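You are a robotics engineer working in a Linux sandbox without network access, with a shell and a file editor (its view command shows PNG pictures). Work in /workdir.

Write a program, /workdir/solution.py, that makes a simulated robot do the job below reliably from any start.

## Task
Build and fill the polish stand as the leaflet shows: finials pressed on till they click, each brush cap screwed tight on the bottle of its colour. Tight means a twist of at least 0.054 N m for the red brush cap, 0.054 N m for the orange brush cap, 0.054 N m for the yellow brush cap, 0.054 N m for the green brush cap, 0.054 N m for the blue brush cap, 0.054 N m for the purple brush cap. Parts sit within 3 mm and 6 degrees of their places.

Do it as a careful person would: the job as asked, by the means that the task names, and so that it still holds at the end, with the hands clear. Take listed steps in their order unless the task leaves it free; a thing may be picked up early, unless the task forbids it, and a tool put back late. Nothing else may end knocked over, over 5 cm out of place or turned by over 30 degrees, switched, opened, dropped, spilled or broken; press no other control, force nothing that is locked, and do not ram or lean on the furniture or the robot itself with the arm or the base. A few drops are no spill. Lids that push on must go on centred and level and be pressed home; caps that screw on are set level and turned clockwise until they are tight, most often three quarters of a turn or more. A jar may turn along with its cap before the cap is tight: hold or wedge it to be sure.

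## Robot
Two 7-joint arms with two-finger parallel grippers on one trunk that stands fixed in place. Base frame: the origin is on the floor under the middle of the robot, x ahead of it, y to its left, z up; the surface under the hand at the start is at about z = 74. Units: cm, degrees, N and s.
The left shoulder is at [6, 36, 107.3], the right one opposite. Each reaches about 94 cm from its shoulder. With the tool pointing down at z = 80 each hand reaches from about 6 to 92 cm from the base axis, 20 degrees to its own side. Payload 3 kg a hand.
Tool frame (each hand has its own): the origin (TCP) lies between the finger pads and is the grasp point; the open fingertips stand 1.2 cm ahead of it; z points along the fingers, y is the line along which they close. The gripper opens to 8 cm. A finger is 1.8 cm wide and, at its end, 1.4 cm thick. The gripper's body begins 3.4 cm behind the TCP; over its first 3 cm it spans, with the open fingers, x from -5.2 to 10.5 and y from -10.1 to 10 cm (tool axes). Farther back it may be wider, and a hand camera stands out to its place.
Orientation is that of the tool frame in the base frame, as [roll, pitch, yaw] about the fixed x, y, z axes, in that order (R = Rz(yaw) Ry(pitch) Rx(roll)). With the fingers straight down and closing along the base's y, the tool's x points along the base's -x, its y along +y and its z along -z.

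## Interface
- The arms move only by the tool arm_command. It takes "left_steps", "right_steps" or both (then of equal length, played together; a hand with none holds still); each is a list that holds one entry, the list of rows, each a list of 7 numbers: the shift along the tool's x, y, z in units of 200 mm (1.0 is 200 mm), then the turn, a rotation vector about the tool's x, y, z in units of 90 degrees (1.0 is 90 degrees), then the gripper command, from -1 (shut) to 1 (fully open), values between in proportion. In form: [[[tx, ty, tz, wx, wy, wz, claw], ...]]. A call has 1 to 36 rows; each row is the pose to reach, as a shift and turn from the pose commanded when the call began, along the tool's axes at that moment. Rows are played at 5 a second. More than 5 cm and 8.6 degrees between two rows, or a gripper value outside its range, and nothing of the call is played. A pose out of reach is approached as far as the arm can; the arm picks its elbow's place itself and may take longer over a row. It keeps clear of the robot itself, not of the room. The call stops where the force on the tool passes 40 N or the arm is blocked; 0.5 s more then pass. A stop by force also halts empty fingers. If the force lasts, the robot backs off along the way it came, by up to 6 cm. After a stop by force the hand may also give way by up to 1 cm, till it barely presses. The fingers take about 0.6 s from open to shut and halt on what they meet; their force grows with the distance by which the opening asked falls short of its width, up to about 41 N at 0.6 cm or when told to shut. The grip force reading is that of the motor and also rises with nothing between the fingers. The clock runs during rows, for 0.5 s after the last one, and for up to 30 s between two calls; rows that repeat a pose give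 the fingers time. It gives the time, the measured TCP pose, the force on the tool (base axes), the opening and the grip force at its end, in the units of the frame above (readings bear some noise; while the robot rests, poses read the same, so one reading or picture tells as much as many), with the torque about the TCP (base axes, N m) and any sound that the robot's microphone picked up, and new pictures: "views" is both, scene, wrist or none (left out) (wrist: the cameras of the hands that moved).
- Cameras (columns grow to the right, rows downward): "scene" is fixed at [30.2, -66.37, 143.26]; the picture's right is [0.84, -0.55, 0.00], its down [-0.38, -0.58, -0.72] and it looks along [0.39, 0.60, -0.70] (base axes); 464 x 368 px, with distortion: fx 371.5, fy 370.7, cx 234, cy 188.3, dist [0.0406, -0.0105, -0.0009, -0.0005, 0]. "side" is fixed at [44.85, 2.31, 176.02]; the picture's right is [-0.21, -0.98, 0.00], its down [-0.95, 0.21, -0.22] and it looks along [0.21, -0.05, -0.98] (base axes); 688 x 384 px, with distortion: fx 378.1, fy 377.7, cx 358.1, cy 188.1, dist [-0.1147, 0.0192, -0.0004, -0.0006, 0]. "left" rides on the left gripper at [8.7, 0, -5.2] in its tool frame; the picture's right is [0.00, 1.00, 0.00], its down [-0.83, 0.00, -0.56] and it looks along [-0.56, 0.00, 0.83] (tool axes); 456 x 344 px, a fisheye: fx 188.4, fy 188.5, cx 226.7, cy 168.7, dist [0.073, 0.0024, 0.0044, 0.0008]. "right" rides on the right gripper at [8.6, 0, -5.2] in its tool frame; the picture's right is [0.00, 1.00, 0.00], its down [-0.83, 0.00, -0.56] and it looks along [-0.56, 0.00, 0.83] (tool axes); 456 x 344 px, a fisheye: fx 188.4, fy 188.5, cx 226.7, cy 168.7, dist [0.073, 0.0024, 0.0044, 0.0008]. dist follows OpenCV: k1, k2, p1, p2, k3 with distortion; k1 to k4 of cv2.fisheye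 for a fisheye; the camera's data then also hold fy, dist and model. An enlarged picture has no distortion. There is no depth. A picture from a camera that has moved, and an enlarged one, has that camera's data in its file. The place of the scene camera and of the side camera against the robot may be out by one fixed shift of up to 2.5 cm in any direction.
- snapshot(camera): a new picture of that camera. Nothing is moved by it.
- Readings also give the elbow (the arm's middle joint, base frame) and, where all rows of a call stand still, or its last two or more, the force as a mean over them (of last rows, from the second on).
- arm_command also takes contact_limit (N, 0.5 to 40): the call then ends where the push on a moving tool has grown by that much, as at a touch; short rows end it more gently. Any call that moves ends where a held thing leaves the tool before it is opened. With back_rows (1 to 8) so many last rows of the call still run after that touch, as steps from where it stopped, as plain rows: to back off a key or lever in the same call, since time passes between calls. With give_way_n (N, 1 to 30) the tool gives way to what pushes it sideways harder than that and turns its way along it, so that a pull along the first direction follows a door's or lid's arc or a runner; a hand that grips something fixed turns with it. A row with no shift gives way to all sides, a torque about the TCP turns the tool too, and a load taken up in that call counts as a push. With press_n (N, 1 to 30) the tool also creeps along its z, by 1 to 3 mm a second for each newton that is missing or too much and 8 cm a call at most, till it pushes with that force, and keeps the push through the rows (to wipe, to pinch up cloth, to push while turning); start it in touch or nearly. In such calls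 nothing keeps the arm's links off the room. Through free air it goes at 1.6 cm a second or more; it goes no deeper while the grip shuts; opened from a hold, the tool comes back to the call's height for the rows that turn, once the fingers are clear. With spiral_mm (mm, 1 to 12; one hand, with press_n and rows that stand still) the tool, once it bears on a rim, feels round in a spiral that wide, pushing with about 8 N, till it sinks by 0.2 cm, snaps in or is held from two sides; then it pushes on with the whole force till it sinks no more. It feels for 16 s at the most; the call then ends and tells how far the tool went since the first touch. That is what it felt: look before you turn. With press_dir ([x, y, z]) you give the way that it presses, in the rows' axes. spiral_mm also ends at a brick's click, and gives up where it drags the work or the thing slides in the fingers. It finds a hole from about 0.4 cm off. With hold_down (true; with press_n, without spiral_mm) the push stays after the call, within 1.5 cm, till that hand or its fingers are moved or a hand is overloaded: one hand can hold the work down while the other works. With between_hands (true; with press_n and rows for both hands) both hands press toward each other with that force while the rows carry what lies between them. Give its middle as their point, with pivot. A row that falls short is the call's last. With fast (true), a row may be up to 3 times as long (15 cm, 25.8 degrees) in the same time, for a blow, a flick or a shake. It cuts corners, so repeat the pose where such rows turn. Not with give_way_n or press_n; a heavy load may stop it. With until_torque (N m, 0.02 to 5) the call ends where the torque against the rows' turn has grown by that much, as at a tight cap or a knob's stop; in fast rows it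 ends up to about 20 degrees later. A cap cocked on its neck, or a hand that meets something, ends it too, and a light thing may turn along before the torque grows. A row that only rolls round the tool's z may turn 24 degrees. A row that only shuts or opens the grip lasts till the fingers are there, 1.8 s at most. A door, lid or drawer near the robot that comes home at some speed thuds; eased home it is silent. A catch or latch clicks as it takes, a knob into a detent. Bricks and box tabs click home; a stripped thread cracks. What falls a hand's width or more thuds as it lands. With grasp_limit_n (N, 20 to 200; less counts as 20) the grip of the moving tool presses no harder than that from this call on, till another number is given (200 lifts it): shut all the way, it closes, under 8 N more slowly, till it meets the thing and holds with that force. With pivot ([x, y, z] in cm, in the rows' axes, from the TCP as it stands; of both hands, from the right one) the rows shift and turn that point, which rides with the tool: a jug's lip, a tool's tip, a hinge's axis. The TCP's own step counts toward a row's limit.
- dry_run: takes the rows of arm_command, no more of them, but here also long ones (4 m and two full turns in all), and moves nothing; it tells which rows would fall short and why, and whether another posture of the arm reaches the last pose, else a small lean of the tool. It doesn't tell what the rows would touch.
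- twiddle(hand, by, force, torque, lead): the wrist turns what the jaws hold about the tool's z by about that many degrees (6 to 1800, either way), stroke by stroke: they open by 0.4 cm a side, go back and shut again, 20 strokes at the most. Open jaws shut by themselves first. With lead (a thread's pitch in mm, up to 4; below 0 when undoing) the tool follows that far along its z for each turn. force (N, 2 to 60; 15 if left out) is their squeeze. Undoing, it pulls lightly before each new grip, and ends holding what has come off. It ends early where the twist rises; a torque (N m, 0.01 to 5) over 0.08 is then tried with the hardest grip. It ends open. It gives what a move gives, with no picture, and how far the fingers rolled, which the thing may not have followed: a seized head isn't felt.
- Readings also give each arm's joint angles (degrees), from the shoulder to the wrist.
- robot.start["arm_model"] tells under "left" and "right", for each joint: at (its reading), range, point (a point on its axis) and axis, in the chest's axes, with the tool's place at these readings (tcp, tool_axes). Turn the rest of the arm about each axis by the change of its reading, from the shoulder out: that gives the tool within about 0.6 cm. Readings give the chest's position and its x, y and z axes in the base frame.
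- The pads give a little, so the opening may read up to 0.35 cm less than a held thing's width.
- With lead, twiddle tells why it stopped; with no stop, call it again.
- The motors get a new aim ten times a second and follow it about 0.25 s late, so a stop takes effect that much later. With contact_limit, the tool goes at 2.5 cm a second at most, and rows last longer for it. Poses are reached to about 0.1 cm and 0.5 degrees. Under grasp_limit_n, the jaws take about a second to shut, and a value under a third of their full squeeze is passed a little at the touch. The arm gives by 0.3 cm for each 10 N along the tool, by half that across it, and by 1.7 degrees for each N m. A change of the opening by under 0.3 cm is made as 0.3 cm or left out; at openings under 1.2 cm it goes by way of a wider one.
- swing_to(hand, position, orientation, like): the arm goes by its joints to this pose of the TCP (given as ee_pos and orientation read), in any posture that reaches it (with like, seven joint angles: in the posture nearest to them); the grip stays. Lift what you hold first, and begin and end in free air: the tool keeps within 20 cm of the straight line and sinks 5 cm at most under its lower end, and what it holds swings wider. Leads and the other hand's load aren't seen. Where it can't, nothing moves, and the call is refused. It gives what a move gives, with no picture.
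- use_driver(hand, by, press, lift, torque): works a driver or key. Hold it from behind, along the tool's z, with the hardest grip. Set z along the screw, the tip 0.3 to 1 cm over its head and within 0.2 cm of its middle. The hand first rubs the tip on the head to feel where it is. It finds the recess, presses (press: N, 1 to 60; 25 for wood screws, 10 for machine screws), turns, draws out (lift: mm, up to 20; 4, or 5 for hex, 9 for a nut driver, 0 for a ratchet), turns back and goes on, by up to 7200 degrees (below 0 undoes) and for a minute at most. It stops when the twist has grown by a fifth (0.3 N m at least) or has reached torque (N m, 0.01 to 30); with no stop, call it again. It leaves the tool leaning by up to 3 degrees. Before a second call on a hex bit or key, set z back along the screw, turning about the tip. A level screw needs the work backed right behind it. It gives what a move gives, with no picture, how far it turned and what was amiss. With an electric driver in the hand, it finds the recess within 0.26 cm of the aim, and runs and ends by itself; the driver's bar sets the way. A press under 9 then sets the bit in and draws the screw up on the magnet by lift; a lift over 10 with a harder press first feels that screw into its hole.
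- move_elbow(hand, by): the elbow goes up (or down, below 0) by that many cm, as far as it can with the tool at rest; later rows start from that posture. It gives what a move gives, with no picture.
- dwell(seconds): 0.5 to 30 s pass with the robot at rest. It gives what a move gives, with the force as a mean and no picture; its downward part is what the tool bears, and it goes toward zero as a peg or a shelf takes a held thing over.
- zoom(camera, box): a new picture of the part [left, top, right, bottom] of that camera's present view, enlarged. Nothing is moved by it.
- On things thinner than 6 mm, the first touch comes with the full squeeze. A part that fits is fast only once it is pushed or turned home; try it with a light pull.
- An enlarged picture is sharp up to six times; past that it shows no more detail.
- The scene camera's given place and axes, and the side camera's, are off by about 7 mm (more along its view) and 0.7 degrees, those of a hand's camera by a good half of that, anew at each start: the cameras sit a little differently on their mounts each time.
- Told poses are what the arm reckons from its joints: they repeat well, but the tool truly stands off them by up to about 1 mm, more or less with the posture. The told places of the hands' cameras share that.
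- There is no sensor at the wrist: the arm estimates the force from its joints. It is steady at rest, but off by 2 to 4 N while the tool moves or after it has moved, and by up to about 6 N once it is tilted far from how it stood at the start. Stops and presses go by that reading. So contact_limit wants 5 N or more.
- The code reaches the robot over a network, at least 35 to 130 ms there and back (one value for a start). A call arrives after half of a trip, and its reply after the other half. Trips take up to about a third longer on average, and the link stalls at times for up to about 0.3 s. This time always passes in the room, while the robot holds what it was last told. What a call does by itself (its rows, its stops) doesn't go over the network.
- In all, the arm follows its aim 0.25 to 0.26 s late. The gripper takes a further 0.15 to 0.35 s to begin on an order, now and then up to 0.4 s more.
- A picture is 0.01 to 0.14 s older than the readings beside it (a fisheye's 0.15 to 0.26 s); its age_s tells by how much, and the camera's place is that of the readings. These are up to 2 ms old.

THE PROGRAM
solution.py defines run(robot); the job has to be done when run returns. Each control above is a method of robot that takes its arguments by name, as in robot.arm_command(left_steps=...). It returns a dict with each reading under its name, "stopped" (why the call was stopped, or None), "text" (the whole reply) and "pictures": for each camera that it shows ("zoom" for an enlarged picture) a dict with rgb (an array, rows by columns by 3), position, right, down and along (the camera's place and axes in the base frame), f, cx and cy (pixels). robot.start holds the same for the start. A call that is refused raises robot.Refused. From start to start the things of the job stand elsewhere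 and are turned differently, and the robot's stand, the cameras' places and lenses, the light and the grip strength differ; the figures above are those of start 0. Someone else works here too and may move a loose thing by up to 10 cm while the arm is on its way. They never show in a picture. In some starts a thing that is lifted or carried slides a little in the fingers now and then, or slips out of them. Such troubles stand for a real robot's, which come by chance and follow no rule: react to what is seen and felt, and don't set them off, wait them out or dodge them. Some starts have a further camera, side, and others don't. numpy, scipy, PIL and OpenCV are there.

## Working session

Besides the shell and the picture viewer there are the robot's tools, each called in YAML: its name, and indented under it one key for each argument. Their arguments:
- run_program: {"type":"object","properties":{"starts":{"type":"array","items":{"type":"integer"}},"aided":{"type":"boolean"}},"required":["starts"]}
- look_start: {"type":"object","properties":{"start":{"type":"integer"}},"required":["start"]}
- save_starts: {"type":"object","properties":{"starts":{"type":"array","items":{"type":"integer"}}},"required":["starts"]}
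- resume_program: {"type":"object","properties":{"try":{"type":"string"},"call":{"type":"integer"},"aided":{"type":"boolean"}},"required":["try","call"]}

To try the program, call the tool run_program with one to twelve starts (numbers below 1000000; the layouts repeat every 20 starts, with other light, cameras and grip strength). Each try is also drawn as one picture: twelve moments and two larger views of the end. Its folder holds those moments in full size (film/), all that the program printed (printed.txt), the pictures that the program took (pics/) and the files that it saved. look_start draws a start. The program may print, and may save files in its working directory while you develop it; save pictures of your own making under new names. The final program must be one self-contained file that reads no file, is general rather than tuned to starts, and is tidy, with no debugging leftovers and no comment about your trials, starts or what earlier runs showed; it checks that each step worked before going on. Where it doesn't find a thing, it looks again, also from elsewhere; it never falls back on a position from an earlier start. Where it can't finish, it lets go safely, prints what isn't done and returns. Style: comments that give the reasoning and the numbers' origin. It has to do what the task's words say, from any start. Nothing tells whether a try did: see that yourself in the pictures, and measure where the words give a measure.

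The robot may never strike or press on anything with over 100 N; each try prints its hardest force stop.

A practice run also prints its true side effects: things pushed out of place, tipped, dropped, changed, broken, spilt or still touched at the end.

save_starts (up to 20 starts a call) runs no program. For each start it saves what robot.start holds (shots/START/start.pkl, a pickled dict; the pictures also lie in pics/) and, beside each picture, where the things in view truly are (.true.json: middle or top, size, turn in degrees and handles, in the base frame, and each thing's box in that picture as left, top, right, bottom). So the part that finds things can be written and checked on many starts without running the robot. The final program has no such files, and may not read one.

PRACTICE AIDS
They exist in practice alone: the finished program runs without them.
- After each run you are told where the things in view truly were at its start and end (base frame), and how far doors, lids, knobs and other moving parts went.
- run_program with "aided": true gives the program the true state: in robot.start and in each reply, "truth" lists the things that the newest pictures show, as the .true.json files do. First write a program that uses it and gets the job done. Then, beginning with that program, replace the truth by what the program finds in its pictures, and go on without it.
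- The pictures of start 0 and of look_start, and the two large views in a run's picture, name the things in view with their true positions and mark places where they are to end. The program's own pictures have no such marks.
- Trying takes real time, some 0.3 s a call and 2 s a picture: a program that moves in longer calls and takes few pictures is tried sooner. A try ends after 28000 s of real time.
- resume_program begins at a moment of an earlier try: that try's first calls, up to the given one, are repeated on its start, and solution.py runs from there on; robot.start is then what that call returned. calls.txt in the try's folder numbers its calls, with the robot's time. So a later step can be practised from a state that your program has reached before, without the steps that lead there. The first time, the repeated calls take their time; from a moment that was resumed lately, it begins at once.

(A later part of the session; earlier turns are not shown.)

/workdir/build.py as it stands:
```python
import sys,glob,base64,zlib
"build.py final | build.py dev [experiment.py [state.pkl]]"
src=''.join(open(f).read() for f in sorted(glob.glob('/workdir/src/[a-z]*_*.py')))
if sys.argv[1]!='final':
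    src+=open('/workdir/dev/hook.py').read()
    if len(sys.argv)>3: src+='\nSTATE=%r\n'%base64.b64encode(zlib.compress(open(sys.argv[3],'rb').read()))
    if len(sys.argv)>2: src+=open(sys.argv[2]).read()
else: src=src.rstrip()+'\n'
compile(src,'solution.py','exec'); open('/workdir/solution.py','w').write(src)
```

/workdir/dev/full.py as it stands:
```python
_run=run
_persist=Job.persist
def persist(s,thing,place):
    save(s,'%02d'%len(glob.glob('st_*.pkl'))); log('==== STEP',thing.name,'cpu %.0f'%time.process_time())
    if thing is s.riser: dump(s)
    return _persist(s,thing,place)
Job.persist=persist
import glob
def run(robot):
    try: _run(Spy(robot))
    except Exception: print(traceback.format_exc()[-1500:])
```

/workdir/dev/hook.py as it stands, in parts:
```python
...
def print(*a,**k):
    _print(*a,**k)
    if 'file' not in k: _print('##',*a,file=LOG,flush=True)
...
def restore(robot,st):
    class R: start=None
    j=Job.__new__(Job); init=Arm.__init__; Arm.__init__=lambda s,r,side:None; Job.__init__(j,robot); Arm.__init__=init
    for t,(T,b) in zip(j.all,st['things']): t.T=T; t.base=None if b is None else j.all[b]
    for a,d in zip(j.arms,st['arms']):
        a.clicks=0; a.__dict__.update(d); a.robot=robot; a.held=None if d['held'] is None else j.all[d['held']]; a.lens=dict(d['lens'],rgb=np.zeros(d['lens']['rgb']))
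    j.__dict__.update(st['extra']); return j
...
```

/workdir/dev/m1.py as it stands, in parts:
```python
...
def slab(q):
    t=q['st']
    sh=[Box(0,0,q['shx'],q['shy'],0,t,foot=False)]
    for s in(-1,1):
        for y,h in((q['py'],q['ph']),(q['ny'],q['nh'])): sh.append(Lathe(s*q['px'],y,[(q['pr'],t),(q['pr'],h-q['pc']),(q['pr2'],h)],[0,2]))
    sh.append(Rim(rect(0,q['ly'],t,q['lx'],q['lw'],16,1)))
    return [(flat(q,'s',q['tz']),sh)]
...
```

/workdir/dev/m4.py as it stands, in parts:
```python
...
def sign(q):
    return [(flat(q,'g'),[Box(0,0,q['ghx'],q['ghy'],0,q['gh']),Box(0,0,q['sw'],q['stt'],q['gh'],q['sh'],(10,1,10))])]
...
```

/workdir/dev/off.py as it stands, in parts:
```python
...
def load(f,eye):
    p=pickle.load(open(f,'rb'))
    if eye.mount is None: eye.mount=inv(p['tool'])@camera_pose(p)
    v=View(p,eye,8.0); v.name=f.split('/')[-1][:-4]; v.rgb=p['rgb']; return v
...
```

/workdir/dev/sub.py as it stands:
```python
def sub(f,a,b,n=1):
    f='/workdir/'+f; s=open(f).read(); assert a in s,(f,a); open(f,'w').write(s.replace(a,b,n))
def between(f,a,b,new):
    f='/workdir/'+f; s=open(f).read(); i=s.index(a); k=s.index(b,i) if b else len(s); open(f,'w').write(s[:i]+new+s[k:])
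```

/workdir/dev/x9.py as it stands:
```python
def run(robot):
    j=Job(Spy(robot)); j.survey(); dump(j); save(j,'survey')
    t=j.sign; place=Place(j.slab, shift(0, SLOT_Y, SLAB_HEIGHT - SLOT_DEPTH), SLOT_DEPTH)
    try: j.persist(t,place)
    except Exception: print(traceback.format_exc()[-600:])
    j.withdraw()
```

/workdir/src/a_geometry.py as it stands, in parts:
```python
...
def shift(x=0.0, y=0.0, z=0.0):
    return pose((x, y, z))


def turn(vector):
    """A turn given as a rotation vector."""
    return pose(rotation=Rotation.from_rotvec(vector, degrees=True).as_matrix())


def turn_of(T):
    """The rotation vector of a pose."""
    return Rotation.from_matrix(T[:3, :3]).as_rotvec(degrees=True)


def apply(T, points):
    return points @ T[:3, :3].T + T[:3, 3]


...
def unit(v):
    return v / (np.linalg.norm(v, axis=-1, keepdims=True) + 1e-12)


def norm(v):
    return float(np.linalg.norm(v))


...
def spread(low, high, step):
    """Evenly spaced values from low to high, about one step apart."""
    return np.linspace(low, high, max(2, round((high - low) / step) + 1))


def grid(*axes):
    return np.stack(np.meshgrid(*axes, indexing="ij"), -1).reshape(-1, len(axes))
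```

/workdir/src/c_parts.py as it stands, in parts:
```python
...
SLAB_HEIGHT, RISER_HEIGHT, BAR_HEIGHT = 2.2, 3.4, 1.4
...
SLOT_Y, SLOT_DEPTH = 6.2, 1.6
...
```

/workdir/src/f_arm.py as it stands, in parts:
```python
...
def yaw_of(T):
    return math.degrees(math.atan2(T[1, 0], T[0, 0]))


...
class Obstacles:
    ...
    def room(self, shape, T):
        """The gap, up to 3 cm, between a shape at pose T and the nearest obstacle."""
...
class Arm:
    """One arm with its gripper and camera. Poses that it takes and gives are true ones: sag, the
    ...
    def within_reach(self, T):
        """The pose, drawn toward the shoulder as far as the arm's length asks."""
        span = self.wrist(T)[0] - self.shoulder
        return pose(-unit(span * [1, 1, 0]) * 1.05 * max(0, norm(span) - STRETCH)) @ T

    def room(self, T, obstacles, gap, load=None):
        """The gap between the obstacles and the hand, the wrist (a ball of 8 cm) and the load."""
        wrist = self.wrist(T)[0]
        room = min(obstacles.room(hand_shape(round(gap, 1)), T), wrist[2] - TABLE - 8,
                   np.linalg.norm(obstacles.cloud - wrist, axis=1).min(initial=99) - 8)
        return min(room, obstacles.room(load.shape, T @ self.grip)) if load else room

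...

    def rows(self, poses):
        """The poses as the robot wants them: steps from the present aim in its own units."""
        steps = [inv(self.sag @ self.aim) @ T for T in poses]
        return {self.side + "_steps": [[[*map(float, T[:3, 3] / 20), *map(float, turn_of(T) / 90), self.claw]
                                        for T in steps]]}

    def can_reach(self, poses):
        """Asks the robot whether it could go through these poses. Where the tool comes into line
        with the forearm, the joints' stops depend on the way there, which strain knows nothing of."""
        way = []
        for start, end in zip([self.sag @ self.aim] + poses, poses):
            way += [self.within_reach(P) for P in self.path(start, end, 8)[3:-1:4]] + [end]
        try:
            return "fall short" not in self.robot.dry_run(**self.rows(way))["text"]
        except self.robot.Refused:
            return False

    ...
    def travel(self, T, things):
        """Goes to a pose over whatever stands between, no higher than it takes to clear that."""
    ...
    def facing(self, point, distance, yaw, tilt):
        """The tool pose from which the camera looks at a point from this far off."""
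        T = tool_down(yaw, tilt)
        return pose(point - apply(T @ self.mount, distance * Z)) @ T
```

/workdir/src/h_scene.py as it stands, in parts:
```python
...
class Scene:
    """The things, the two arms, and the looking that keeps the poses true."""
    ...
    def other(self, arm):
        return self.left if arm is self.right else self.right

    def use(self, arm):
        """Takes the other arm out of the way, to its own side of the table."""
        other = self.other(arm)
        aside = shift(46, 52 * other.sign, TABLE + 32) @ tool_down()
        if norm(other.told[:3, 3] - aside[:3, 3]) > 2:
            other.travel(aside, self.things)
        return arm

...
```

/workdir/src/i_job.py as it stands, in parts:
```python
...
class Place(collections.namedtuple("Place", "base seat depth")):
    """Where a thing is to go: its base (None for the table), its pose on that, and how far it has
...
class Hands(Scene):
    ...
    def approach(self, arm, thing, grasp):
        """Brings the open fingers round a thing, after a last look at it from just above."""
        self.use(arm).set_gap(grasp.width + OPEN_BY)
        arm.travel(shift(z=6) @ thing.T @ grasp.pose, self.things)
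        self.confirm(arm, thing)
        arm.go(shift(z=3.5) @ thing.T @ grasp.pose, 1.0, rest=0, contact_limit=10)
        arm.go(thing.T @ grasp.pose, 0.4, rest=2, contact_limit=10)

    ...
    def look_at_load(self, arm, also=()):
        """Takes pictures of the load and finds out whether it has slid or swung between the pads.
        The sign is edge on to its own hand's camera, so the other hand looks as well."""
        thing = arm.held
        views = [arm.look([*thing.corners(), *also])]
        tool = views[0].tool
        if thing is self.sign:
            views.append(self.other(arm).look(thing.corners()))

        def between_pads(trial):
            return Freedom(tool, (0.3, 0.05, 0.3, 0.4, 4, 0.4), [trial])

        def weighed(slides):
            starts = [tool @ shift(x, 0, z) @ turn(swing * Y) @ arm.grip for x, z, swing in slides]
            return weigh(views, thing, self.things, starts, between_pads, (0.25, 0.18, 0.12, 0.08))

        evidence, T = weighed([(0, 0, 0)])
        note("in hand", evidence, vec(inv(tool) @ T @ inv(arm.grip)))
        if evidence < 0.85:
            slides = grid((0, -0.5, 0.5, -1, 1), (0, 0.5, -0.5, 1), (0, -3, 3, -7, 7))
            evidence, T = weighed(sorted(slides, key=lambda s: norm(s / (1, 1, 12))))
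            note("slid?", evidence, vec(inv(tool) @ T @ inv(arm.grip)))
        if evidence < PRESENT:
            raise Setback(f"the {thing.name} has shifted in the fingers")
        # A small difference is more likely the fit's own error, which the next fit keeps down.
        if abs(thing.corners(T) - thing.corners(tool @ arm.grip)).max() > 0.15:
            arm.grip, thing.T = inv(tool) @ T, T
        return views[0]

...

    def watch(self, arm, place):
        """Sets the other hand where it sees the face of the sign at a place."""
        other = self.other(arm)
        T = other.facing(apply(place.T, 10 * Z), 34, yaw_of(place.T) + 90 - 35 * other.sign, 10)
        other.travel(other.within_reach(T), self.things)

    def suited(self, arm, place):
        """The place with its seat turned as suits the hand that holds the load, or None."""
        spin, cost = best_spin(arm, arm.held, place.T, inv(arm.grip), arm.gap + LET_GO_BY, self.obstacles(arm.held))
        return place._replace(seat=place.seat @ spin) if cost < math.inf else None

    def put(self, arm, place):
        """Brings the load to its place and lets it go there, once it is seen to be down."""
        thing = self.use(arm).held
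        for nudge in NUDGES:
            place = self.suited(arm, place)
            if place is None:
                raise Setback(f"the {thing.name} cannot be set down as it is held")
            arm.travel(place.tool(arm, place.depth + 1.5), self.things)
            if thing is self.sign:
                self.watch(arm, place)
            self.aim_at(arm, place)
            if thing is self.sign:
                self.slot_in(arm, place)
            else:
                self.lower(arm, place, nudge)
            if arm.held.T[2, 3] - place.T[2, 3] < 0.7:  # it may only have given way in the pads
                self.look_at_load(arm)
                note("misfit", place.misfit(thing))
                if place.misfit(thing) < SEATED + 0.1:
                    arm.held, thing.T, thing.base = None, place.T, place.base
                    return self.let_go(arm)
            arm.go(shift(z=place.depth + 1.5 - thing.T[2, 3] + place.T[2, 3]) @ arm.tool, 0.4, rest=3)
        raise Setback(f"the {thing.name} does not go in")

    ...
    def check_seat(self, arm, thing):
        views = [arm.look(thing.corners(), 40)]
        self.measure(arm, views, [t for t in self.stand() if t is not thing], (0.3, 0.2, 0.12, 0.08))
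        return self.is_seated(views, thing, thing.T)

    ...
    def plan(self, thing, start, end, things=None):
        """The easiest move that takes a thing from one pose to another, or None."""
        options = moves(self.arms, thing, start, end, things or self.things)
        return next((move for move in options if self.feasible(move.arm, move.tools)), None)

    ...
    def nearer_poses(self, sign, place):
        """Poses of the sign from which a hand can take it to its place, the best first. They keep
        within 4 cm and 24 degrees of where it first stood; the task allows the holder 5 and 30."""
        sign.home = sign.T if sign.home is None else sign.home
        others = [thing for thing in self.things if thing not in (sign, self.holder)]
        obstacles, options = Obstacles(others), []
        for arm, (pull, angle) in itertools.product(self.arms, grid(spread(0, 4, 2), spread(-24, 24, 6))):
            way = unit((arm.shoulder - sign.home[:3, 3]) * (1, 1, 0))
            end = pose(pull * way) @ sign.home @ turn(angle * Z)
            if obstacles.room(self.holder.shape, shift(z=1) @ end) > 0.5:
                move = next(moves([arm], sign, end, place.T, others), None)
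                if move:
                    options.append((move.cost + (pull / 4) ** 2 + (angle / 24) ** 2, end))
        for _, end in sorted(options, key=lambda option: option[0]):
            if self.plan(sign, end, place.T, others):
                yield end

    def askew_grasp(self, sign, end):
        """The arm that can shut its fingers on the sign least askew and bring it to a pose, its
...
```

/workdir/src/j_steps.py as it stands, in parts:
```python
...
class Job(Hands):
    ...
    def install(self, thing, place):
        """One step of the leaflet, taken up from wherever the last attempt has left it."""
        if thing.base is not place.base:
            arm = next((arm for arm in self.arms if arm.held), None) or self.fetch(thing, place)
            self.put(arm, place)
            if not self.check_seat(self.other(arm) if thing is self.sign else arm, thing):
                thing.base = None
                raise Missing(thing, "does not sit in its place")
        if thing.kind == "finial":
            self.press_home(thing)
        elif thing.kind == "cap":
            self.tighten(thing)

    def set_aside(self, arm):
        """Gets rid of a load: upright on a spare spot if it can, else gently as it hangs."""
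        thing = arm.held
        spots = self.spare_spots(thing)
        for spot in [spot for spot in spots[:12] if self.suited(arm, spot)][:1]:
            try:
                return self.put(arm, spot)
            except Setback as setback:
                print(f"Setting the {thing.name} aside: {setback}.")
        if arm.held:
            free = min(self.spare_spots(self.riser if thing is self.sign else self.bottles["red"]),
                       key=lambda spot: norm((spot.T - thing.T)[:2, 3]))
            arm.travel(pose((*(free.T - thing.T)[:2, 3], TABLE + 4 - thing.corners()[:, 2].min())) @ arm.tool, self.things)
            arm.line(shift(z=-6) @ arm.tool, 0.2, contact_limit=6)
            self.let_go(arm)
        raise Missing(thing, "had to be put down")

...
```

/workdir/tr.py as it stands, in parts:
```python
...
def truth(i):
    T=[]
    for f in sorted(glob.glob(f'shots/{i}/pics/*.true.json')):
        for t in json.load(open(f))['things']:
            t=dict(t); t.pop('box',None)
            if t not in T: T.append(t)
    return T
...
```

View /workdir/v/a.png

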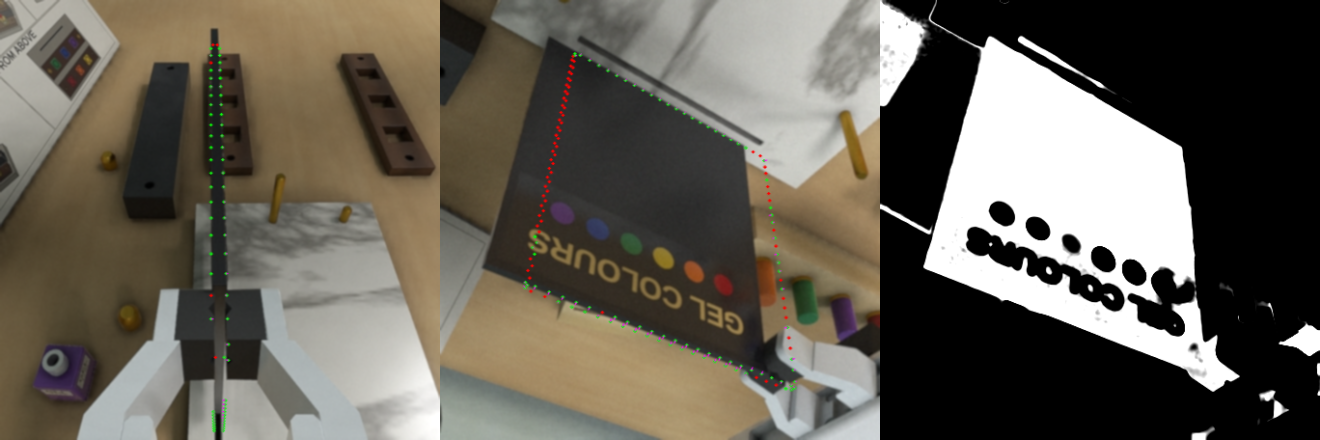

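```bash
cd /workdir && cat > /tmp/e.py <<'E'
exec(open('/workdir/dev/sub.py').read())
between('src/f_arm.py','    def rows(self, poses','    def can_reach','''    def rows(self, poses):
        """The poses as the robot wants them: steps from the present aim in its own units."""
        rows, last = [], np.zeros(3)
        for step in inv(self.sag @ self.aim) @ np.array(poses):
            vector = turn_of(step)  # past half a circle it has to go on counting, not jump back
            last = min(vector, vector - 360 * unit(vector), key=lambda v: norm(v - last))
            rows.append([*map(float, step[:3, 3] / 20), *map(float, last / 90), self.claw])
        return {self.side + "_steps": [rows]}

''')
sub('src/i_job.py','''        arm.travel(shift(z=6) @ thing.T @ grasp.pose, self.things)
        self.confirm''','''        aside = shift(y=-8 * (thing is self.sign))  # seen edge on, it could be anywhere along its length
        arm.travel(shift(z=6) @ thing.T @ aside @ grasp.pose, self.things)
        self.confirm''')
between('src/i_job.py','    def watch(self','    def suited','''    def watch(self, arm, place):
        """Sets a hand where it sees the face of the sign at a place, if the other arm leaves room."""
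        for distance, angle in ((34, 35), (36, 55), (44, 45), (44, 65), (52, 60)):
            T = arm.within_reach(arm.facing(apply(place.T, 10 * Z), distance, yaw_of(place.T) + 90 - angle * arm.sign, 10))
            if arm.can_reach([T]):
                return arm.travel(T, self.things)

''')
sub('src/i_job.py','''                self.watch(arm, place)
''','''                self.watch(self.other(arm), place)
''')
sub('src/j_steps.py','''            if not self.check_seat(self.other(arm) if thing is self.sign else arm, thing):
''','''            if thing is self.sign:
                arm = self.use(self.other(arm))
                self.watch(arm, place)
            if not self.check_seat(arm, thing):
''')
sub('src/j_steps.py','''        if arm.held:
            free''','''        if self.use(arm).held:
            free''')
sub('src/i_job.py','grid(spread(0, 4, 2), spread(-24, 24, 6))','grid(spread(0, 3.8, 2), spread(-26, 26, 6.5))')
sub('src/i_job.py','(pull / 4) ** 2 + (angle / 24) ** 2','(pull / 4) ** 2 + (angle / 26) ** 2')
sub('src/i_job.py','within 4 cm and 24 degrees','within 3.8 cm and 26 degrees')
sub('src/i_job.py','''            slides = grid((0, -0.5, 0.5, -1, 1), (0, 0.5, -0.5, 1), (0, -3, 3, -7, 7))
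            evidence, T = weighed(sorted(slides, key=lambda s: norm(s / (1, 1, 12))))
''','''            slides = grid(spread(-1, 1, 0.5), spread(-1.5, 1.5, 0.5), (0, -3, 3, -7, 7))
            evidence, T = weighed(sorted(slides, key=lambda s: norm(s / (1, 1, 12))))
''')
E
python3 /tmp/e.py; python3 build.py dev dev/x9.py; cat > dev/signmc.py <<'E'
exec(open('/workdir/dev/rp.py').read())
from tr import truth
R=[]; note=lambda *a: R.append(a)
Arm.can_reach=lambda s,p: True
Scene.use=lambda s,a:a
j=restore(None,pickle.load(open(f'runs/027_start53/st_survey.pkl','rb')))
for t in j.all:
    if t not in (j.slab,j.sign,j.holder): t.T=None
def test(sl,sg,full=True):
    j.slab.T=shift(*sl[:2],74)@turn(sl[2]*Z); j.holder.T=shift(*sg[:2],74)@turn(sg[2]*Z); j.sign.T=j.holder.T@shift(z=.4); j.sign.home=None
    place=Place(j.slab, shift(0, SLOT_Y, SLAB_HEIGHT - SLOT_DEPTH), SLOT_DEPTH)
    m=j.plan(j.sign,j.sign.T,place.T)
    if m: return 'direct %s %d %.1f'%(m.arm.side,m.index,m.cost)
    n=0
    for end in itertools.islice(j.nearer_poses(j.sign,place),8):
        n+=1
        if j.askew_grasp(j.sign,end):
            m=j.plan(j.sign,end,place.T,[j.slab]); return 'draw %s skew %d %s then %s %d %.1f'%(R[-1][1],R[-1][3],R[-1][4][[0,1,5]],m.arm.side,m.index,m.cost)
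    return 'NONE ends %d'%n
for i in (0,8,9,10,13,17):
    T={t['name']:(*t['centre'][:2],t['yaw']) for t in truth(i)}; print(i,test(T['marble slab'],T['colour sign']))
E
python3 dev/signmc.py
```

```text
0 draw left skew 48 [-0.53 -3.76 26.  ] then left 11 6.4
8 draw right skew -8 [ 1.02 -1.6  -6.5 ] then right 2 5.5
9 draw right skew -12 [  0.68  -1.77 -13.  ] then right 0 5.7
10 draw left skew -16 [  1.06  -3.65 -26.  ] then left 9 5.9
13 draw left skew 4 [-1.09 -1.56  6.5 ] then left 11 6.3
17 draw right skew -8 [ 1.03 -1.6  -6.5 ] then right 0 5.8
```

```bash
cd /workdir && python3 build.py dev dev/full.py
```

```text
(no output)
```

run_program:
  starts: [88,90]

```text
start 88: the program ran to its end; ended at 122 s after 52 calls; force stops 0; side effects: none; picture: runs/030_start88/film.png
truly, at the start (base frame, cm): marble slab middle [64.2, -27.9, 78.0], turned -66.0 degrees; riser block middle [83.4, -51.7, 75.7], turned -93.0 degrees; well bar middle [56.6, -59.3, 74.7], turned -92.0 degrees; well bar middle [70.3, -56.3, 74.7], turned -71.0 degrees; colour sign middle [94.9, -17.8, 82.6], turned -111.0 degrees; red polish bottle middle [53.9, -3.6, 76.3], turned -67.0 degrees; orange polish bottle middle [58.5, -10.2, 76.3], turned -98.0 degrees; yellow polish bottle middle [66.1, 0.3, 76.3], turned -61.0 degrees; green polish bottle middle [63.1, 10.8, 76.3], turned -57.0 degrees; blue polish bottle middle [54.2, 1.5, 76.3], turned -77.0 degrees; purple polish bottle middle [67.2, -9.4, 76.3], turned -113.0 degrees; brass finial middle [84.0, -20.5, 74.9], turned -97.0 degrees; brass finial middle [83.5, -30.8, 74.9], turned -110.0 degrees; red brush cap middle [74.6, 7.8, 77.8], turned -95.0 degrees; orange brush cap middle [73.5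, -4.7, 77.8], turned -95.0 degrees; yellow brush cap middle [75.3, 16.2, 77.8], turned -95.0 degrees
truly, at the end (base frame, cm): marble slab middle [64.2, -27.9, 78.0], turned -66.0 degrees; riser block middle [83.4, -51.7, 75.7], turned -93.0 degrees; well bar middle [56.6, -59.3, 74.7], turned -92.0 degrees; well bar middle [70.3, -56.3, 74.7], turned -71.0 degrees; colour sign middle [94.9, -17.8, 82.6], turned -111.0 degrees; red polish bottle middle [53.9, -3.6, 76.3], turned -67.0 degrees; orange polish bottle middle [58.5, -10.2, 76.3], turned -98.0 degrees; yellow polish bottle middle [66.1, 0.3, 76.3], turned -61.0 degrees; green polish bottle middle [63.1, 10.8, 76.3], turned -57.0 degrees; blue polish bottle middle [54.2, 1.5, 76.3], turned -77.0 degrees; purple polish bottle middle [67.2, -9.4, 76.3], turned -113.0 degrees; brass finial middle [84.0, -20.5, 74.9], turned -97.0 degrees; brass finial middle [83.5, -30.8, 74.9], turned -110.0 degrees; red brush cap middle [74.6, 7.8, 77.8], turned -95.0 degrees; orange brush cap middle [73.5, -4.7, 77.8], turned -95.0 degrees; yellow brush cap middle [75.3, 16.2, 77.8], turned -95.0 degrees
Setback at the riser: neither hand can bring the riser to its place.
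Setback at the riser: neither hand can bring the riser to its place.
Setback at the riser: neither hand can bring the riser to its place.
Setback at the riser: neither hand can bring the riser to its place.
Setback at the riser: neither hand can bring the riser to its place.
Setback at the riser: neither hand can bring the riser to its place.
Giving up: neither hand can bring the riser to its place. Not done: riser, well bar, well bar, finial, finial, red bottle, orange bottle, yellow bottle, green bottle, blue bottle, purple bottle, red cap, orange cap, yellow cap, green cap, blue cap, purple cap, sign.

start 90: the program ran to its end; ended at 1666 s after 795 calls; force stops 0; side effects: none; picture: runs/030_start90/film.png
truly, at the start (base frame, cm): marble slab middle [66.7, 1.5, 78.0], turned -97.0 degrees; riser block middle [77.7, -29.0, 75.7], turned -94.0 degrees; well bar middle [48.1, -21.6, 74.7], turned -102.0 degrees; well bar middle [64.4, -28.1, 74.7], turned -103.0 degrees; colour sign middle [91.7, 19.7, 82.6], turned -117.0 degrees; red polish bottle middle [54.9, 28.8, 76.3], turned -98.0 degrees; orange polish bottle middle [51.0, 21.4, 76.3], turned -113.0 degrees; yellow polish bottle middle [54.3, 38.9, 76.3], turned -91.0 degrees; green polish bottle middle [50.1, 27.7, 76.3], turned -118.0 degrees; blue polish bottle middle [59.1, 18.7, 76.3], turned -60.0 degrees; purple polish bottle middle [68.0, 17.7, 76.3], turned -103.0 degrees; brass finial middle [80.6, 1.9, 74.9], turned -94.0 degrees; brass finial middle [71.8, -13.9, 74.9], turned -91.0 degrees; red brush cap middle [74.4, 31.3, 77.8], turned -92.0 degrees; orange brush cap middle [74.0, 18.7, 77.8], turned -92.0 degrees; yellow brush cap middle [74.7, 39.7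, 77.8], turned -92.0 degrees
truly, at the end (base frame, cm): marble slab middle [66.7, 1.5, 78.0], turned -97.0 degrees; riser block middle [67.8, 1.3, 77.9], turned -97.0 degrees; well bar middle [61.8, 2.1, 76.9], turned -97.0 degrees; well bar middle [67.9, 1.4, 80.3], turned -97.0 degrees; colour sign middle [64.4, 26.6, 82.2], turned -143.0 degrees; red polish bottle middle [62.5, 8.0, 78.5], turned -96.0 degrees; orange polish bottle middle [61.7, 2.1, 78.5], turned -97.0 degrees; yellow polish bottle middle [61.0, -3.9, 78.5], turned -97.0 degrees; green polish bottle middle [69.3, 7.3, 82.2], turned 173.0 degrees; blue polish bottle middle [67.9, 1.4, 81.9], turned -97.0 degrees; purple polish bottle middle [67.2, -4.6, 81.9], turned 173.0 degrees; brass finial middle [69.0, 11.1, 82.1], turned -26.0 degrees; brass finial middle [66.7, -8.4, 82.1], turned -113.0 degrees; red brush cap middle [62.5, 8.0, 80.2], turned 105.0 degrees; orange brush cap middle [61.7, 2.1, 80.2], turned 81.0 degrees; yellow brush cap middle [61.0, -3.9, 80.2], turned 81.0 degrees
Setback at the purple bottle: the purple bottle cannot be set down as it is held.
Setback at the sign: the left hand was stopped: stopped in row 6 (left hand): the arm was blocked (forearm on something outside); the commanded pose is now the measured one.
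Setback at the sign: the left hand was stopped: stopped in row 10 (left hand): the arm was blocked (forearm on something outside); the commanded pose is now the measured one.
Setback at the sign: the left hand was stopped: stopped in row 10 (left hand): the arm was blocked (forearm on something outside); the commanded pose is now the measured one.
Setback at the sign: the left hand was stopped: stopped in row 6 (left hand): the arm was blocked (forearm on something outside); the commanded pose is now the measured one.
Setback at the sign: the sign has shifted in the fingers.
Setting the sign aside: the sign does not go in.
Setback at the sign: the sign had to be put down.
Giving up: the sign had to be put down. Not done: sign.
```

```bash
cd /workdir; D=runs/030_start90; grep -E "STEP|##|> (plan|draw|relay|slid|found|also|misfit|seated|in hand)|heard|twiddle" $D/log.txt | cut -c1-150 | awk '/twiddle/{print $1,$2,"tw",$(NF-6),$(NF-5),$(NF-4),$(NF-3),$(NF-2),$(NF-1),$NF;next}{print}' | sed 's/  */ /g' | head -170
```

```text
==== STEP riser cpu 21
 > plan riser right [ 0.93 -0. 2.59 179.32 -0. 15.69] 0.49
 > in hand 0.98 [-0.01 -0. 0.01 0.06 0.21 -0.01]
 > in hand 1.00 [ 0.01 0. 0.02 0.02 -0.11 0.07]
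 > misfit 0.03
 > seated riser 0.98 [ 0.01 0.02 -0.07 -0.04 0.32 0.05]
==== STEP well bar cpu 22
 > plan well bar left [ -3. 0. 1.5 127.28 -127.28 -0. ] 2.18
 > in hand 0.48 [-0.1 -0. 0.07 -0.22 4.49 0.2 ]
 > slid? 0.81 [-0.03 -0. 0.52 -0.64 1.42 0.17]
 > in hand 0.85 [ 0.01 0.01 0. -0.04 -0.13 -0.07]
 > misfit 0.06
 > seated well bar 0.85 [ 0.04 -0.07 0.02 -0.19 0. 0.01]
==== STEP well bar cpu 25
 > plan well bar right [ 3. 0. 1.5 127.28 -127.28 -0. ] 2.08
 > in hand 0.73 [-0. -0.01 -0. -0.06 0.32 -0.15]
 > slid? 0.73 [-0. -0.01 -0. -0.06 0.32 -0.15]
 > in hand 0.74 [ 0.01 0.03 -0. 0.08 -0.15 0.1 ]
 > slid? 0.74 [ 0.01 0.03 -0. 0.08 -0.15 0.1 ]
 > misfit 0.08
 > seated well bar 0.90 [-0. 0. 0.04 0.19 0.01 0.01]
==== STEP finial cpu 33
 > plan finial left [ -0.19 -0.05 1.8 -168.77 -22.22 -45.22] 3.14
 > in hand 0.97 [ 0.26 0. -0.2 -0.01 -0.97 -0.01]
 > in hand 0.97 [-0.24 0. 0.19 -0. 0.86 -0. ]
 > misfit 0.06
 > seated finial 0.90 [-0.02 -0.01 -0.05 0.01 -0.1 0. ]
118 233 l 2 [69.18, 11.03, 84.12] [179.5, 0.0, 113.2] F [-3.5, 1.0, 14.8] g 0.0 33.3 heard: snap
==== STEP finial cpu 36
 > plan finial right [ 0. 0. 1.7 127.28 -127.28 -0. ] 1.32
 > in hand 0.99 [-0.01 -0. 0. -0.01 -0.14 0. ]
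 > in hand 0.98 [-0.03 0. 0.02 -0. -0.14 -0. ]
 > misfit 0.01
 > seated finial 0.95 [-0.01 0.01 -0.01 0.02 0.06 0. ]
147 279 r 2 [66.83, -8.37, 84.13] [-179.8, 0.4, -111.9] F [-1.4, -1.0, 18.2] g 0.0 33.8 heard: snap
==== STEP green bottle cpu 39
 > plan green bottle left [ 0. 0. 3.2 127.28 127.28 0. ] 0.70
 > in hand 0.96 [ 0.05 0. -0.04 -0.11 -0.2 0.07]
 > in hand 0.94 [-0.01 -0. 0.02 -0.04 0.59 0.04]
 > misfit 0.04
 > seated green bottle 0.98 [ 0.03 -0. 0.05 -0.28 -0.04 0.1 ]
==== STEP blue bottle cpu 40
 > plan blue bottle left [ 0. 0. 3.2 127.28 127.28 0. ] 0.59
 > in hand 0.96 [ 0.06 0. -0.04 -0.08 -0.15 0.04]
 > in hand 0.98 [ 0. -0. 0.01 -0.02 -0.13 0.03]
 > misfit 0.01
 > seated blue bottle 0.99 [ 0.06 -0.03 0.04 -0.25 -0.01 -0.05]
==== STEP purple bottle cpu 41
 > plan purple bottle left [ 0. 0.1 3.59 119.27 119.27 -15.7 ] 2.42
 > in hand 0.69 [-0.19 0.01 0.11 0.33 9.99 -0.21]
 > slid? 0.94 [-0.13 0.01 0.49 0.36 9.42 -0.25]
## Setback at the purple bottle: the purple bottle cannot be set down as it is held.
 > in hand 0.88 [ 0.24 -0. -0.01 -0.06 -7.03 0.12]
 > in hand 0.82 [-0.01 0. 0. -0.12 -0.56 -0.03]
 > slid? 0.95 [-0.12 -0. 0.14 -0.06 5.04 -0.03]
 > misfit 0.20
 > seated purple bottle 0.16 [-0.01 0.03 0. -0.11 0.15 0. ]
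 > found purple bottle [49.94 -0.29 74. 0. -0. 1.25]
 > plan purple bottle right [ 0. 0. 3.2 127.28 -127.28 -0. ] 0.58
 > in hand 0.88 [ 0.04 0. -0.02 -0.02 -0.34 0. ]
 > in hand 0.80 [ 0.01 -0. -0.01 0.04 -0.17 -0.06]
 > slid? 0.80 [ 0.01 -0. -0.01 0.04 -0.17 -0.06]
 > misfit 0.18
 > seated purple bottle 0.95 [-0.02 0.01 0.05 0.26 0.01 -0.1 ]
==== STEP red bottle cpu 53
 > plan red bottle left [ 0. 0. 3.2 127.28 127.28 0. ] 1.15
 > in hand 0.87 [ 0.05 0. -0.03 -0.13 0.23 -0.01]
 > in hand 0.81 [-0.01 -0. -0. 0. -0.55 0.03]
 > slid? 0.81 [-0.01 -0. -0. 0. -0.55 0.03]
 > misfit 0.06
 > seated red bottle 1.00 [ 0.01 -0.02 0.04 -0.11 -0.02 0.05]
==== STEP orange bottle cpu 57
 > plan orange bottle left [ 0. 0. 3.2 127.28 127.28 0. ] 1.02
 > in hand 0.87 [-0.01 -0. 0. -0.06 0.14 0.07]
 > in hand 0.82 [-0. -0.01 0. -0.02 -0.39 0.05]
 > slid? 0.82 [-0. -0.01 0. -0.02 -0.39 0.05]
 > misfit 0.02
 > seated orange bottle 0.99 [-0.03 -0.02 0. -0.05 -0.12 -0.04]
==== STEP yellow bottle cpu 62
 > plan yellow bottle left [ -0.1 0. 3.19 0. 165. 0. ] 1.31
 > in hand 0.45 [-0.16 0.04 -0.04 -0.13 -3.81 0.25]
 > slid? 0.89 [ 0.44 0. 1.42 -0.06 -0.12 -0.09]
 > in hand 0.89 [ 0.02 0. -0.01 0.1 0.28 -0.07]
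 > misfit 0.01
 > seated yellow bottle 1.00 [-0.01 -0.04 0.04 0.03 -0.32 0.16]
==== STEP orange cap cpu 66
 > plan orange cap left [ 0. 0. 2.7 109.58 142.8 0. ] 0.45
 > in hand 0.94 [ 0.01 -0.01 -0.02 0.56 -0.2 -0. ]
 > in hand 0.95 [ 0.01 0.01 -0.01 0.08 0.28 -0. ]
 > misfit 0.00
 > seated orange cap 0.99 [ 0.05 0.09 0.06 -0.17 -0.26 -0. ]
331 620 tw [-0.1, -0.4, -0.6] g 2.78 0.1 fi
332 633 tw [0.5, -1.0, -0.3] g 2.78 0.1 fing
 > seated orange cap 0.99 [ 0.08 0.12 0.02 -0.17 0.31 0. ]
==== STEP red cap cpu 68
 > plan red cap left [ 0. 0. 2.7 109.58 142.8 0. ] 0.45
 > in hand 0.87 [ 0.04 0.01 -0.02 -0.41 0.03 0. ]
 > in hand 0.89 [ 0.03 -0. -0.02 0.13 -0.05 -0. ]
 > misfit 0.65
 > in hand 0.86 [ 0.03 -0. -0.02 0.19 -0.19 0. ]
 > in hand 0.89 [ 0.01 -0. -0.02 0.14 0.27 -0. ]
 > misfit 0.65
 > in hand 0.88 [ 0.01 -0. -0.01 0.14 0.02 0. ]
 > in hand 0.89 [ 0.03 -0. -0.03 0.11 -0.18 0. ]
 > misfit 0.63
 > in hand 0.86 [-0.01 -0. -0. 0.07 0.35 -0. ]
 > in hand 0.89 [ 0.04 0. -0.03 -0.01 -0.54 -0. ]
 > misfit 0.05
 > seated red cap 1.00 [-0.04 0.05 0.05 -0.16 -0.14 -0. ]
391 761 tw [0.1, -0.5, -0.5] g 2.78 0.1 fi
392 773 tw [-0.6, 0.1, -2.0] g 2.78 0.0 fi
 > seated red cap 0.97 [ 0.04 -0.03 0.05 -0.06 0.11 -0. ]
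==== STEP yellow cap cpu 71
 > plan yellow cap left [ 0. 0. 2.7 109.58 142.8 0. ] 0.46
 > in hand 0.95 [ 0.02 0. -0.01 -0.06 -0.18 -0. ]
 > in hand 0.93 [ 0.01 -0. 0. 0.04 -0. 0. ]
 > misfit 0.04
 > seated yellow cap 0.99 [-0.04 0.05 0.05 -0.13 -0.18 -0. ]
421 856 tw [-0.4, 0.1, -1.4] g 2.78 0.1 fi
422 869 tw [-0.2, -0.5, -1.0] g 2.78 0.0 fin
 > seated yellow cap 1.00 [ 0.03 0.04 -0. -0.15 -0.73 -0. ]
==== STEP green cap cpu 73
 > plan green cap left [ 0. 0. 2.7 109.58 142.8 0. ] 0.45
 > in hand 0.91 [ 0.02 -0.01 -0.01 -0.19 -0.15 -0. ]
 > in hand 0.93 [-0.01 0. 0.01 0.08 0.18 -0. ]
 > misfit 0.02
 > seated green cap 0.99 [ 0.02 -0. 0.03 -0.16 -0.39 -0. ]
452 961 tw [0.0, -0.3, 0.3] g 2.78 0.0 finger
453 973 tw [0.5, -0.2, -0.7] g 2.78 0.0 finge
 > seated green cap 0.98 [-0.02 0.05 0.08 -0.14 -0.05 -0. ]
==== STEP purple cap cpu 75
 > plan purple cap left [ 0. 0. 2.7 90. 155.88 0. ] 0.45
 > in hand 0.89 [ 0.01 -0. -0.01 -0.13 0.04 0. ]
 > in hand 0.92 [ 0. -0. 0. -0.07 0.22 0. ]
 > misfit 0.02
 > seated purple cap 0.99 [-0.01 0.07 0.04 -0.13 -0.33 -0. ]
482 1063 tw [0.9, 0.0, -0.9] g 2.78 0.0 fin
483 1076 tw [0.0, 0.4, -1.4] g 2.78 0.2 finge
 > seated purple cap 0.97 [-0.06 -0.04 0.06 -0.15 -0.12 -0. ]
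==== STEP blue cap cpu 76
 > plan blue cap left [ 0. 0. 2.7 68.88 166.3 0. ] 0.45
 > in hand 0.95 [ 0.02 -0. -0.01 -0.33 -0.15 -0. ]
 > in hand 0.93 [ 0.04 -0. -0.01 0.04 -0.68 0. ]
 > misfit 0.63
 > in hand 0.95 [ 0.03 -0. -0.01 0.06 -0.21 0. ]
 > in hand 0.93 [ 0.02 -0. -0.01 -0.06 -0.07 -0. ]
 > misfit 0.61
 > in hand 0.96 [ 0. 0. -0. 0.03 0.17 0. ]
 > in hand 0.94 [-0.01 0. 0.01 0. 0.21 0. ]
 > misfit 0.62
 > in hand 0.95 [ 0.01 0. -0. 0.04 0.02 0. ]
 > in hand 0.94 [ 0.02 -0. -0.01 -0.05 -0.03 -0. ]
 > misfit 0.03
 > seated blue cap 0.99 [-0.03 0.02 0.08 -0.19 -0.56 -0. ]
543 1216 tw [0.7, -0.5, -2.0] g 2.78 0.1 fin
544 1228 tw [0.3, -1.6, -1.5] g 2.78 0.0 fin
 > seated blue cap 0.99 [-0.03 0.09 0.01 -0.08 -0.23 -0. ]
==== STEP sign cpu 80
 > draw left [ 6.29 0. 15.5 -142.8 -0. 109.58] -24 [ 1.07 -3.65 -0. -0. 0. -26. ]
553 1246 l 9 {'contact_limit': 10} [88.94, 14.04, 94.06] [-178.4, 75.2, -139.4] F [-1.9, -2.3, 2.0] g 5.5 0.1 the left forearm leant on something, up
## Setback at the sign: the left hand was stopped: stopped in row 6 (left hand): the arm was blocked (forearm on something outside); the commanded pos
 > found sign [ 91.71 19.6 74.4 -0. 0. -117.33]
 > draw left [ 6.27 0. 15.55 -149.66 -0. 100. ] -20 [ 1.05 -3.66 0. 0. -0. -25.83]
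## Setback at the sign: the left hand was stopped: stopped in row 10 (left hand): the arm was blocked (forearm on something outside); the commanded po
 > found sign [ 91.73 19.58 74.4 -0. 0. -117.48]
 > draw left [ 6.27 0. 15.55 -149.66 -0. 100. ] -20 [ 1.06 -3.68 0. 0. -0. -25.68]
## Setback at the sign: the left hand was stopped: stopped in row 10 (left hand): the arm was blocked (forearm on something outside); the commanded po
 > found sign [ 91.71 19.59 74.4 -0. 0. -117.31]
 > draw left [ 6.29 0. 15.5 -142.8 -0. 109.58] -24 [ 1.04 -3.67 0. 0. -0. -25.85]
## Setback at the sign: the left hand was stopped: stopped in row 6 (left hand): the arm was blocked (forearm on something outside); the commanded pos
```

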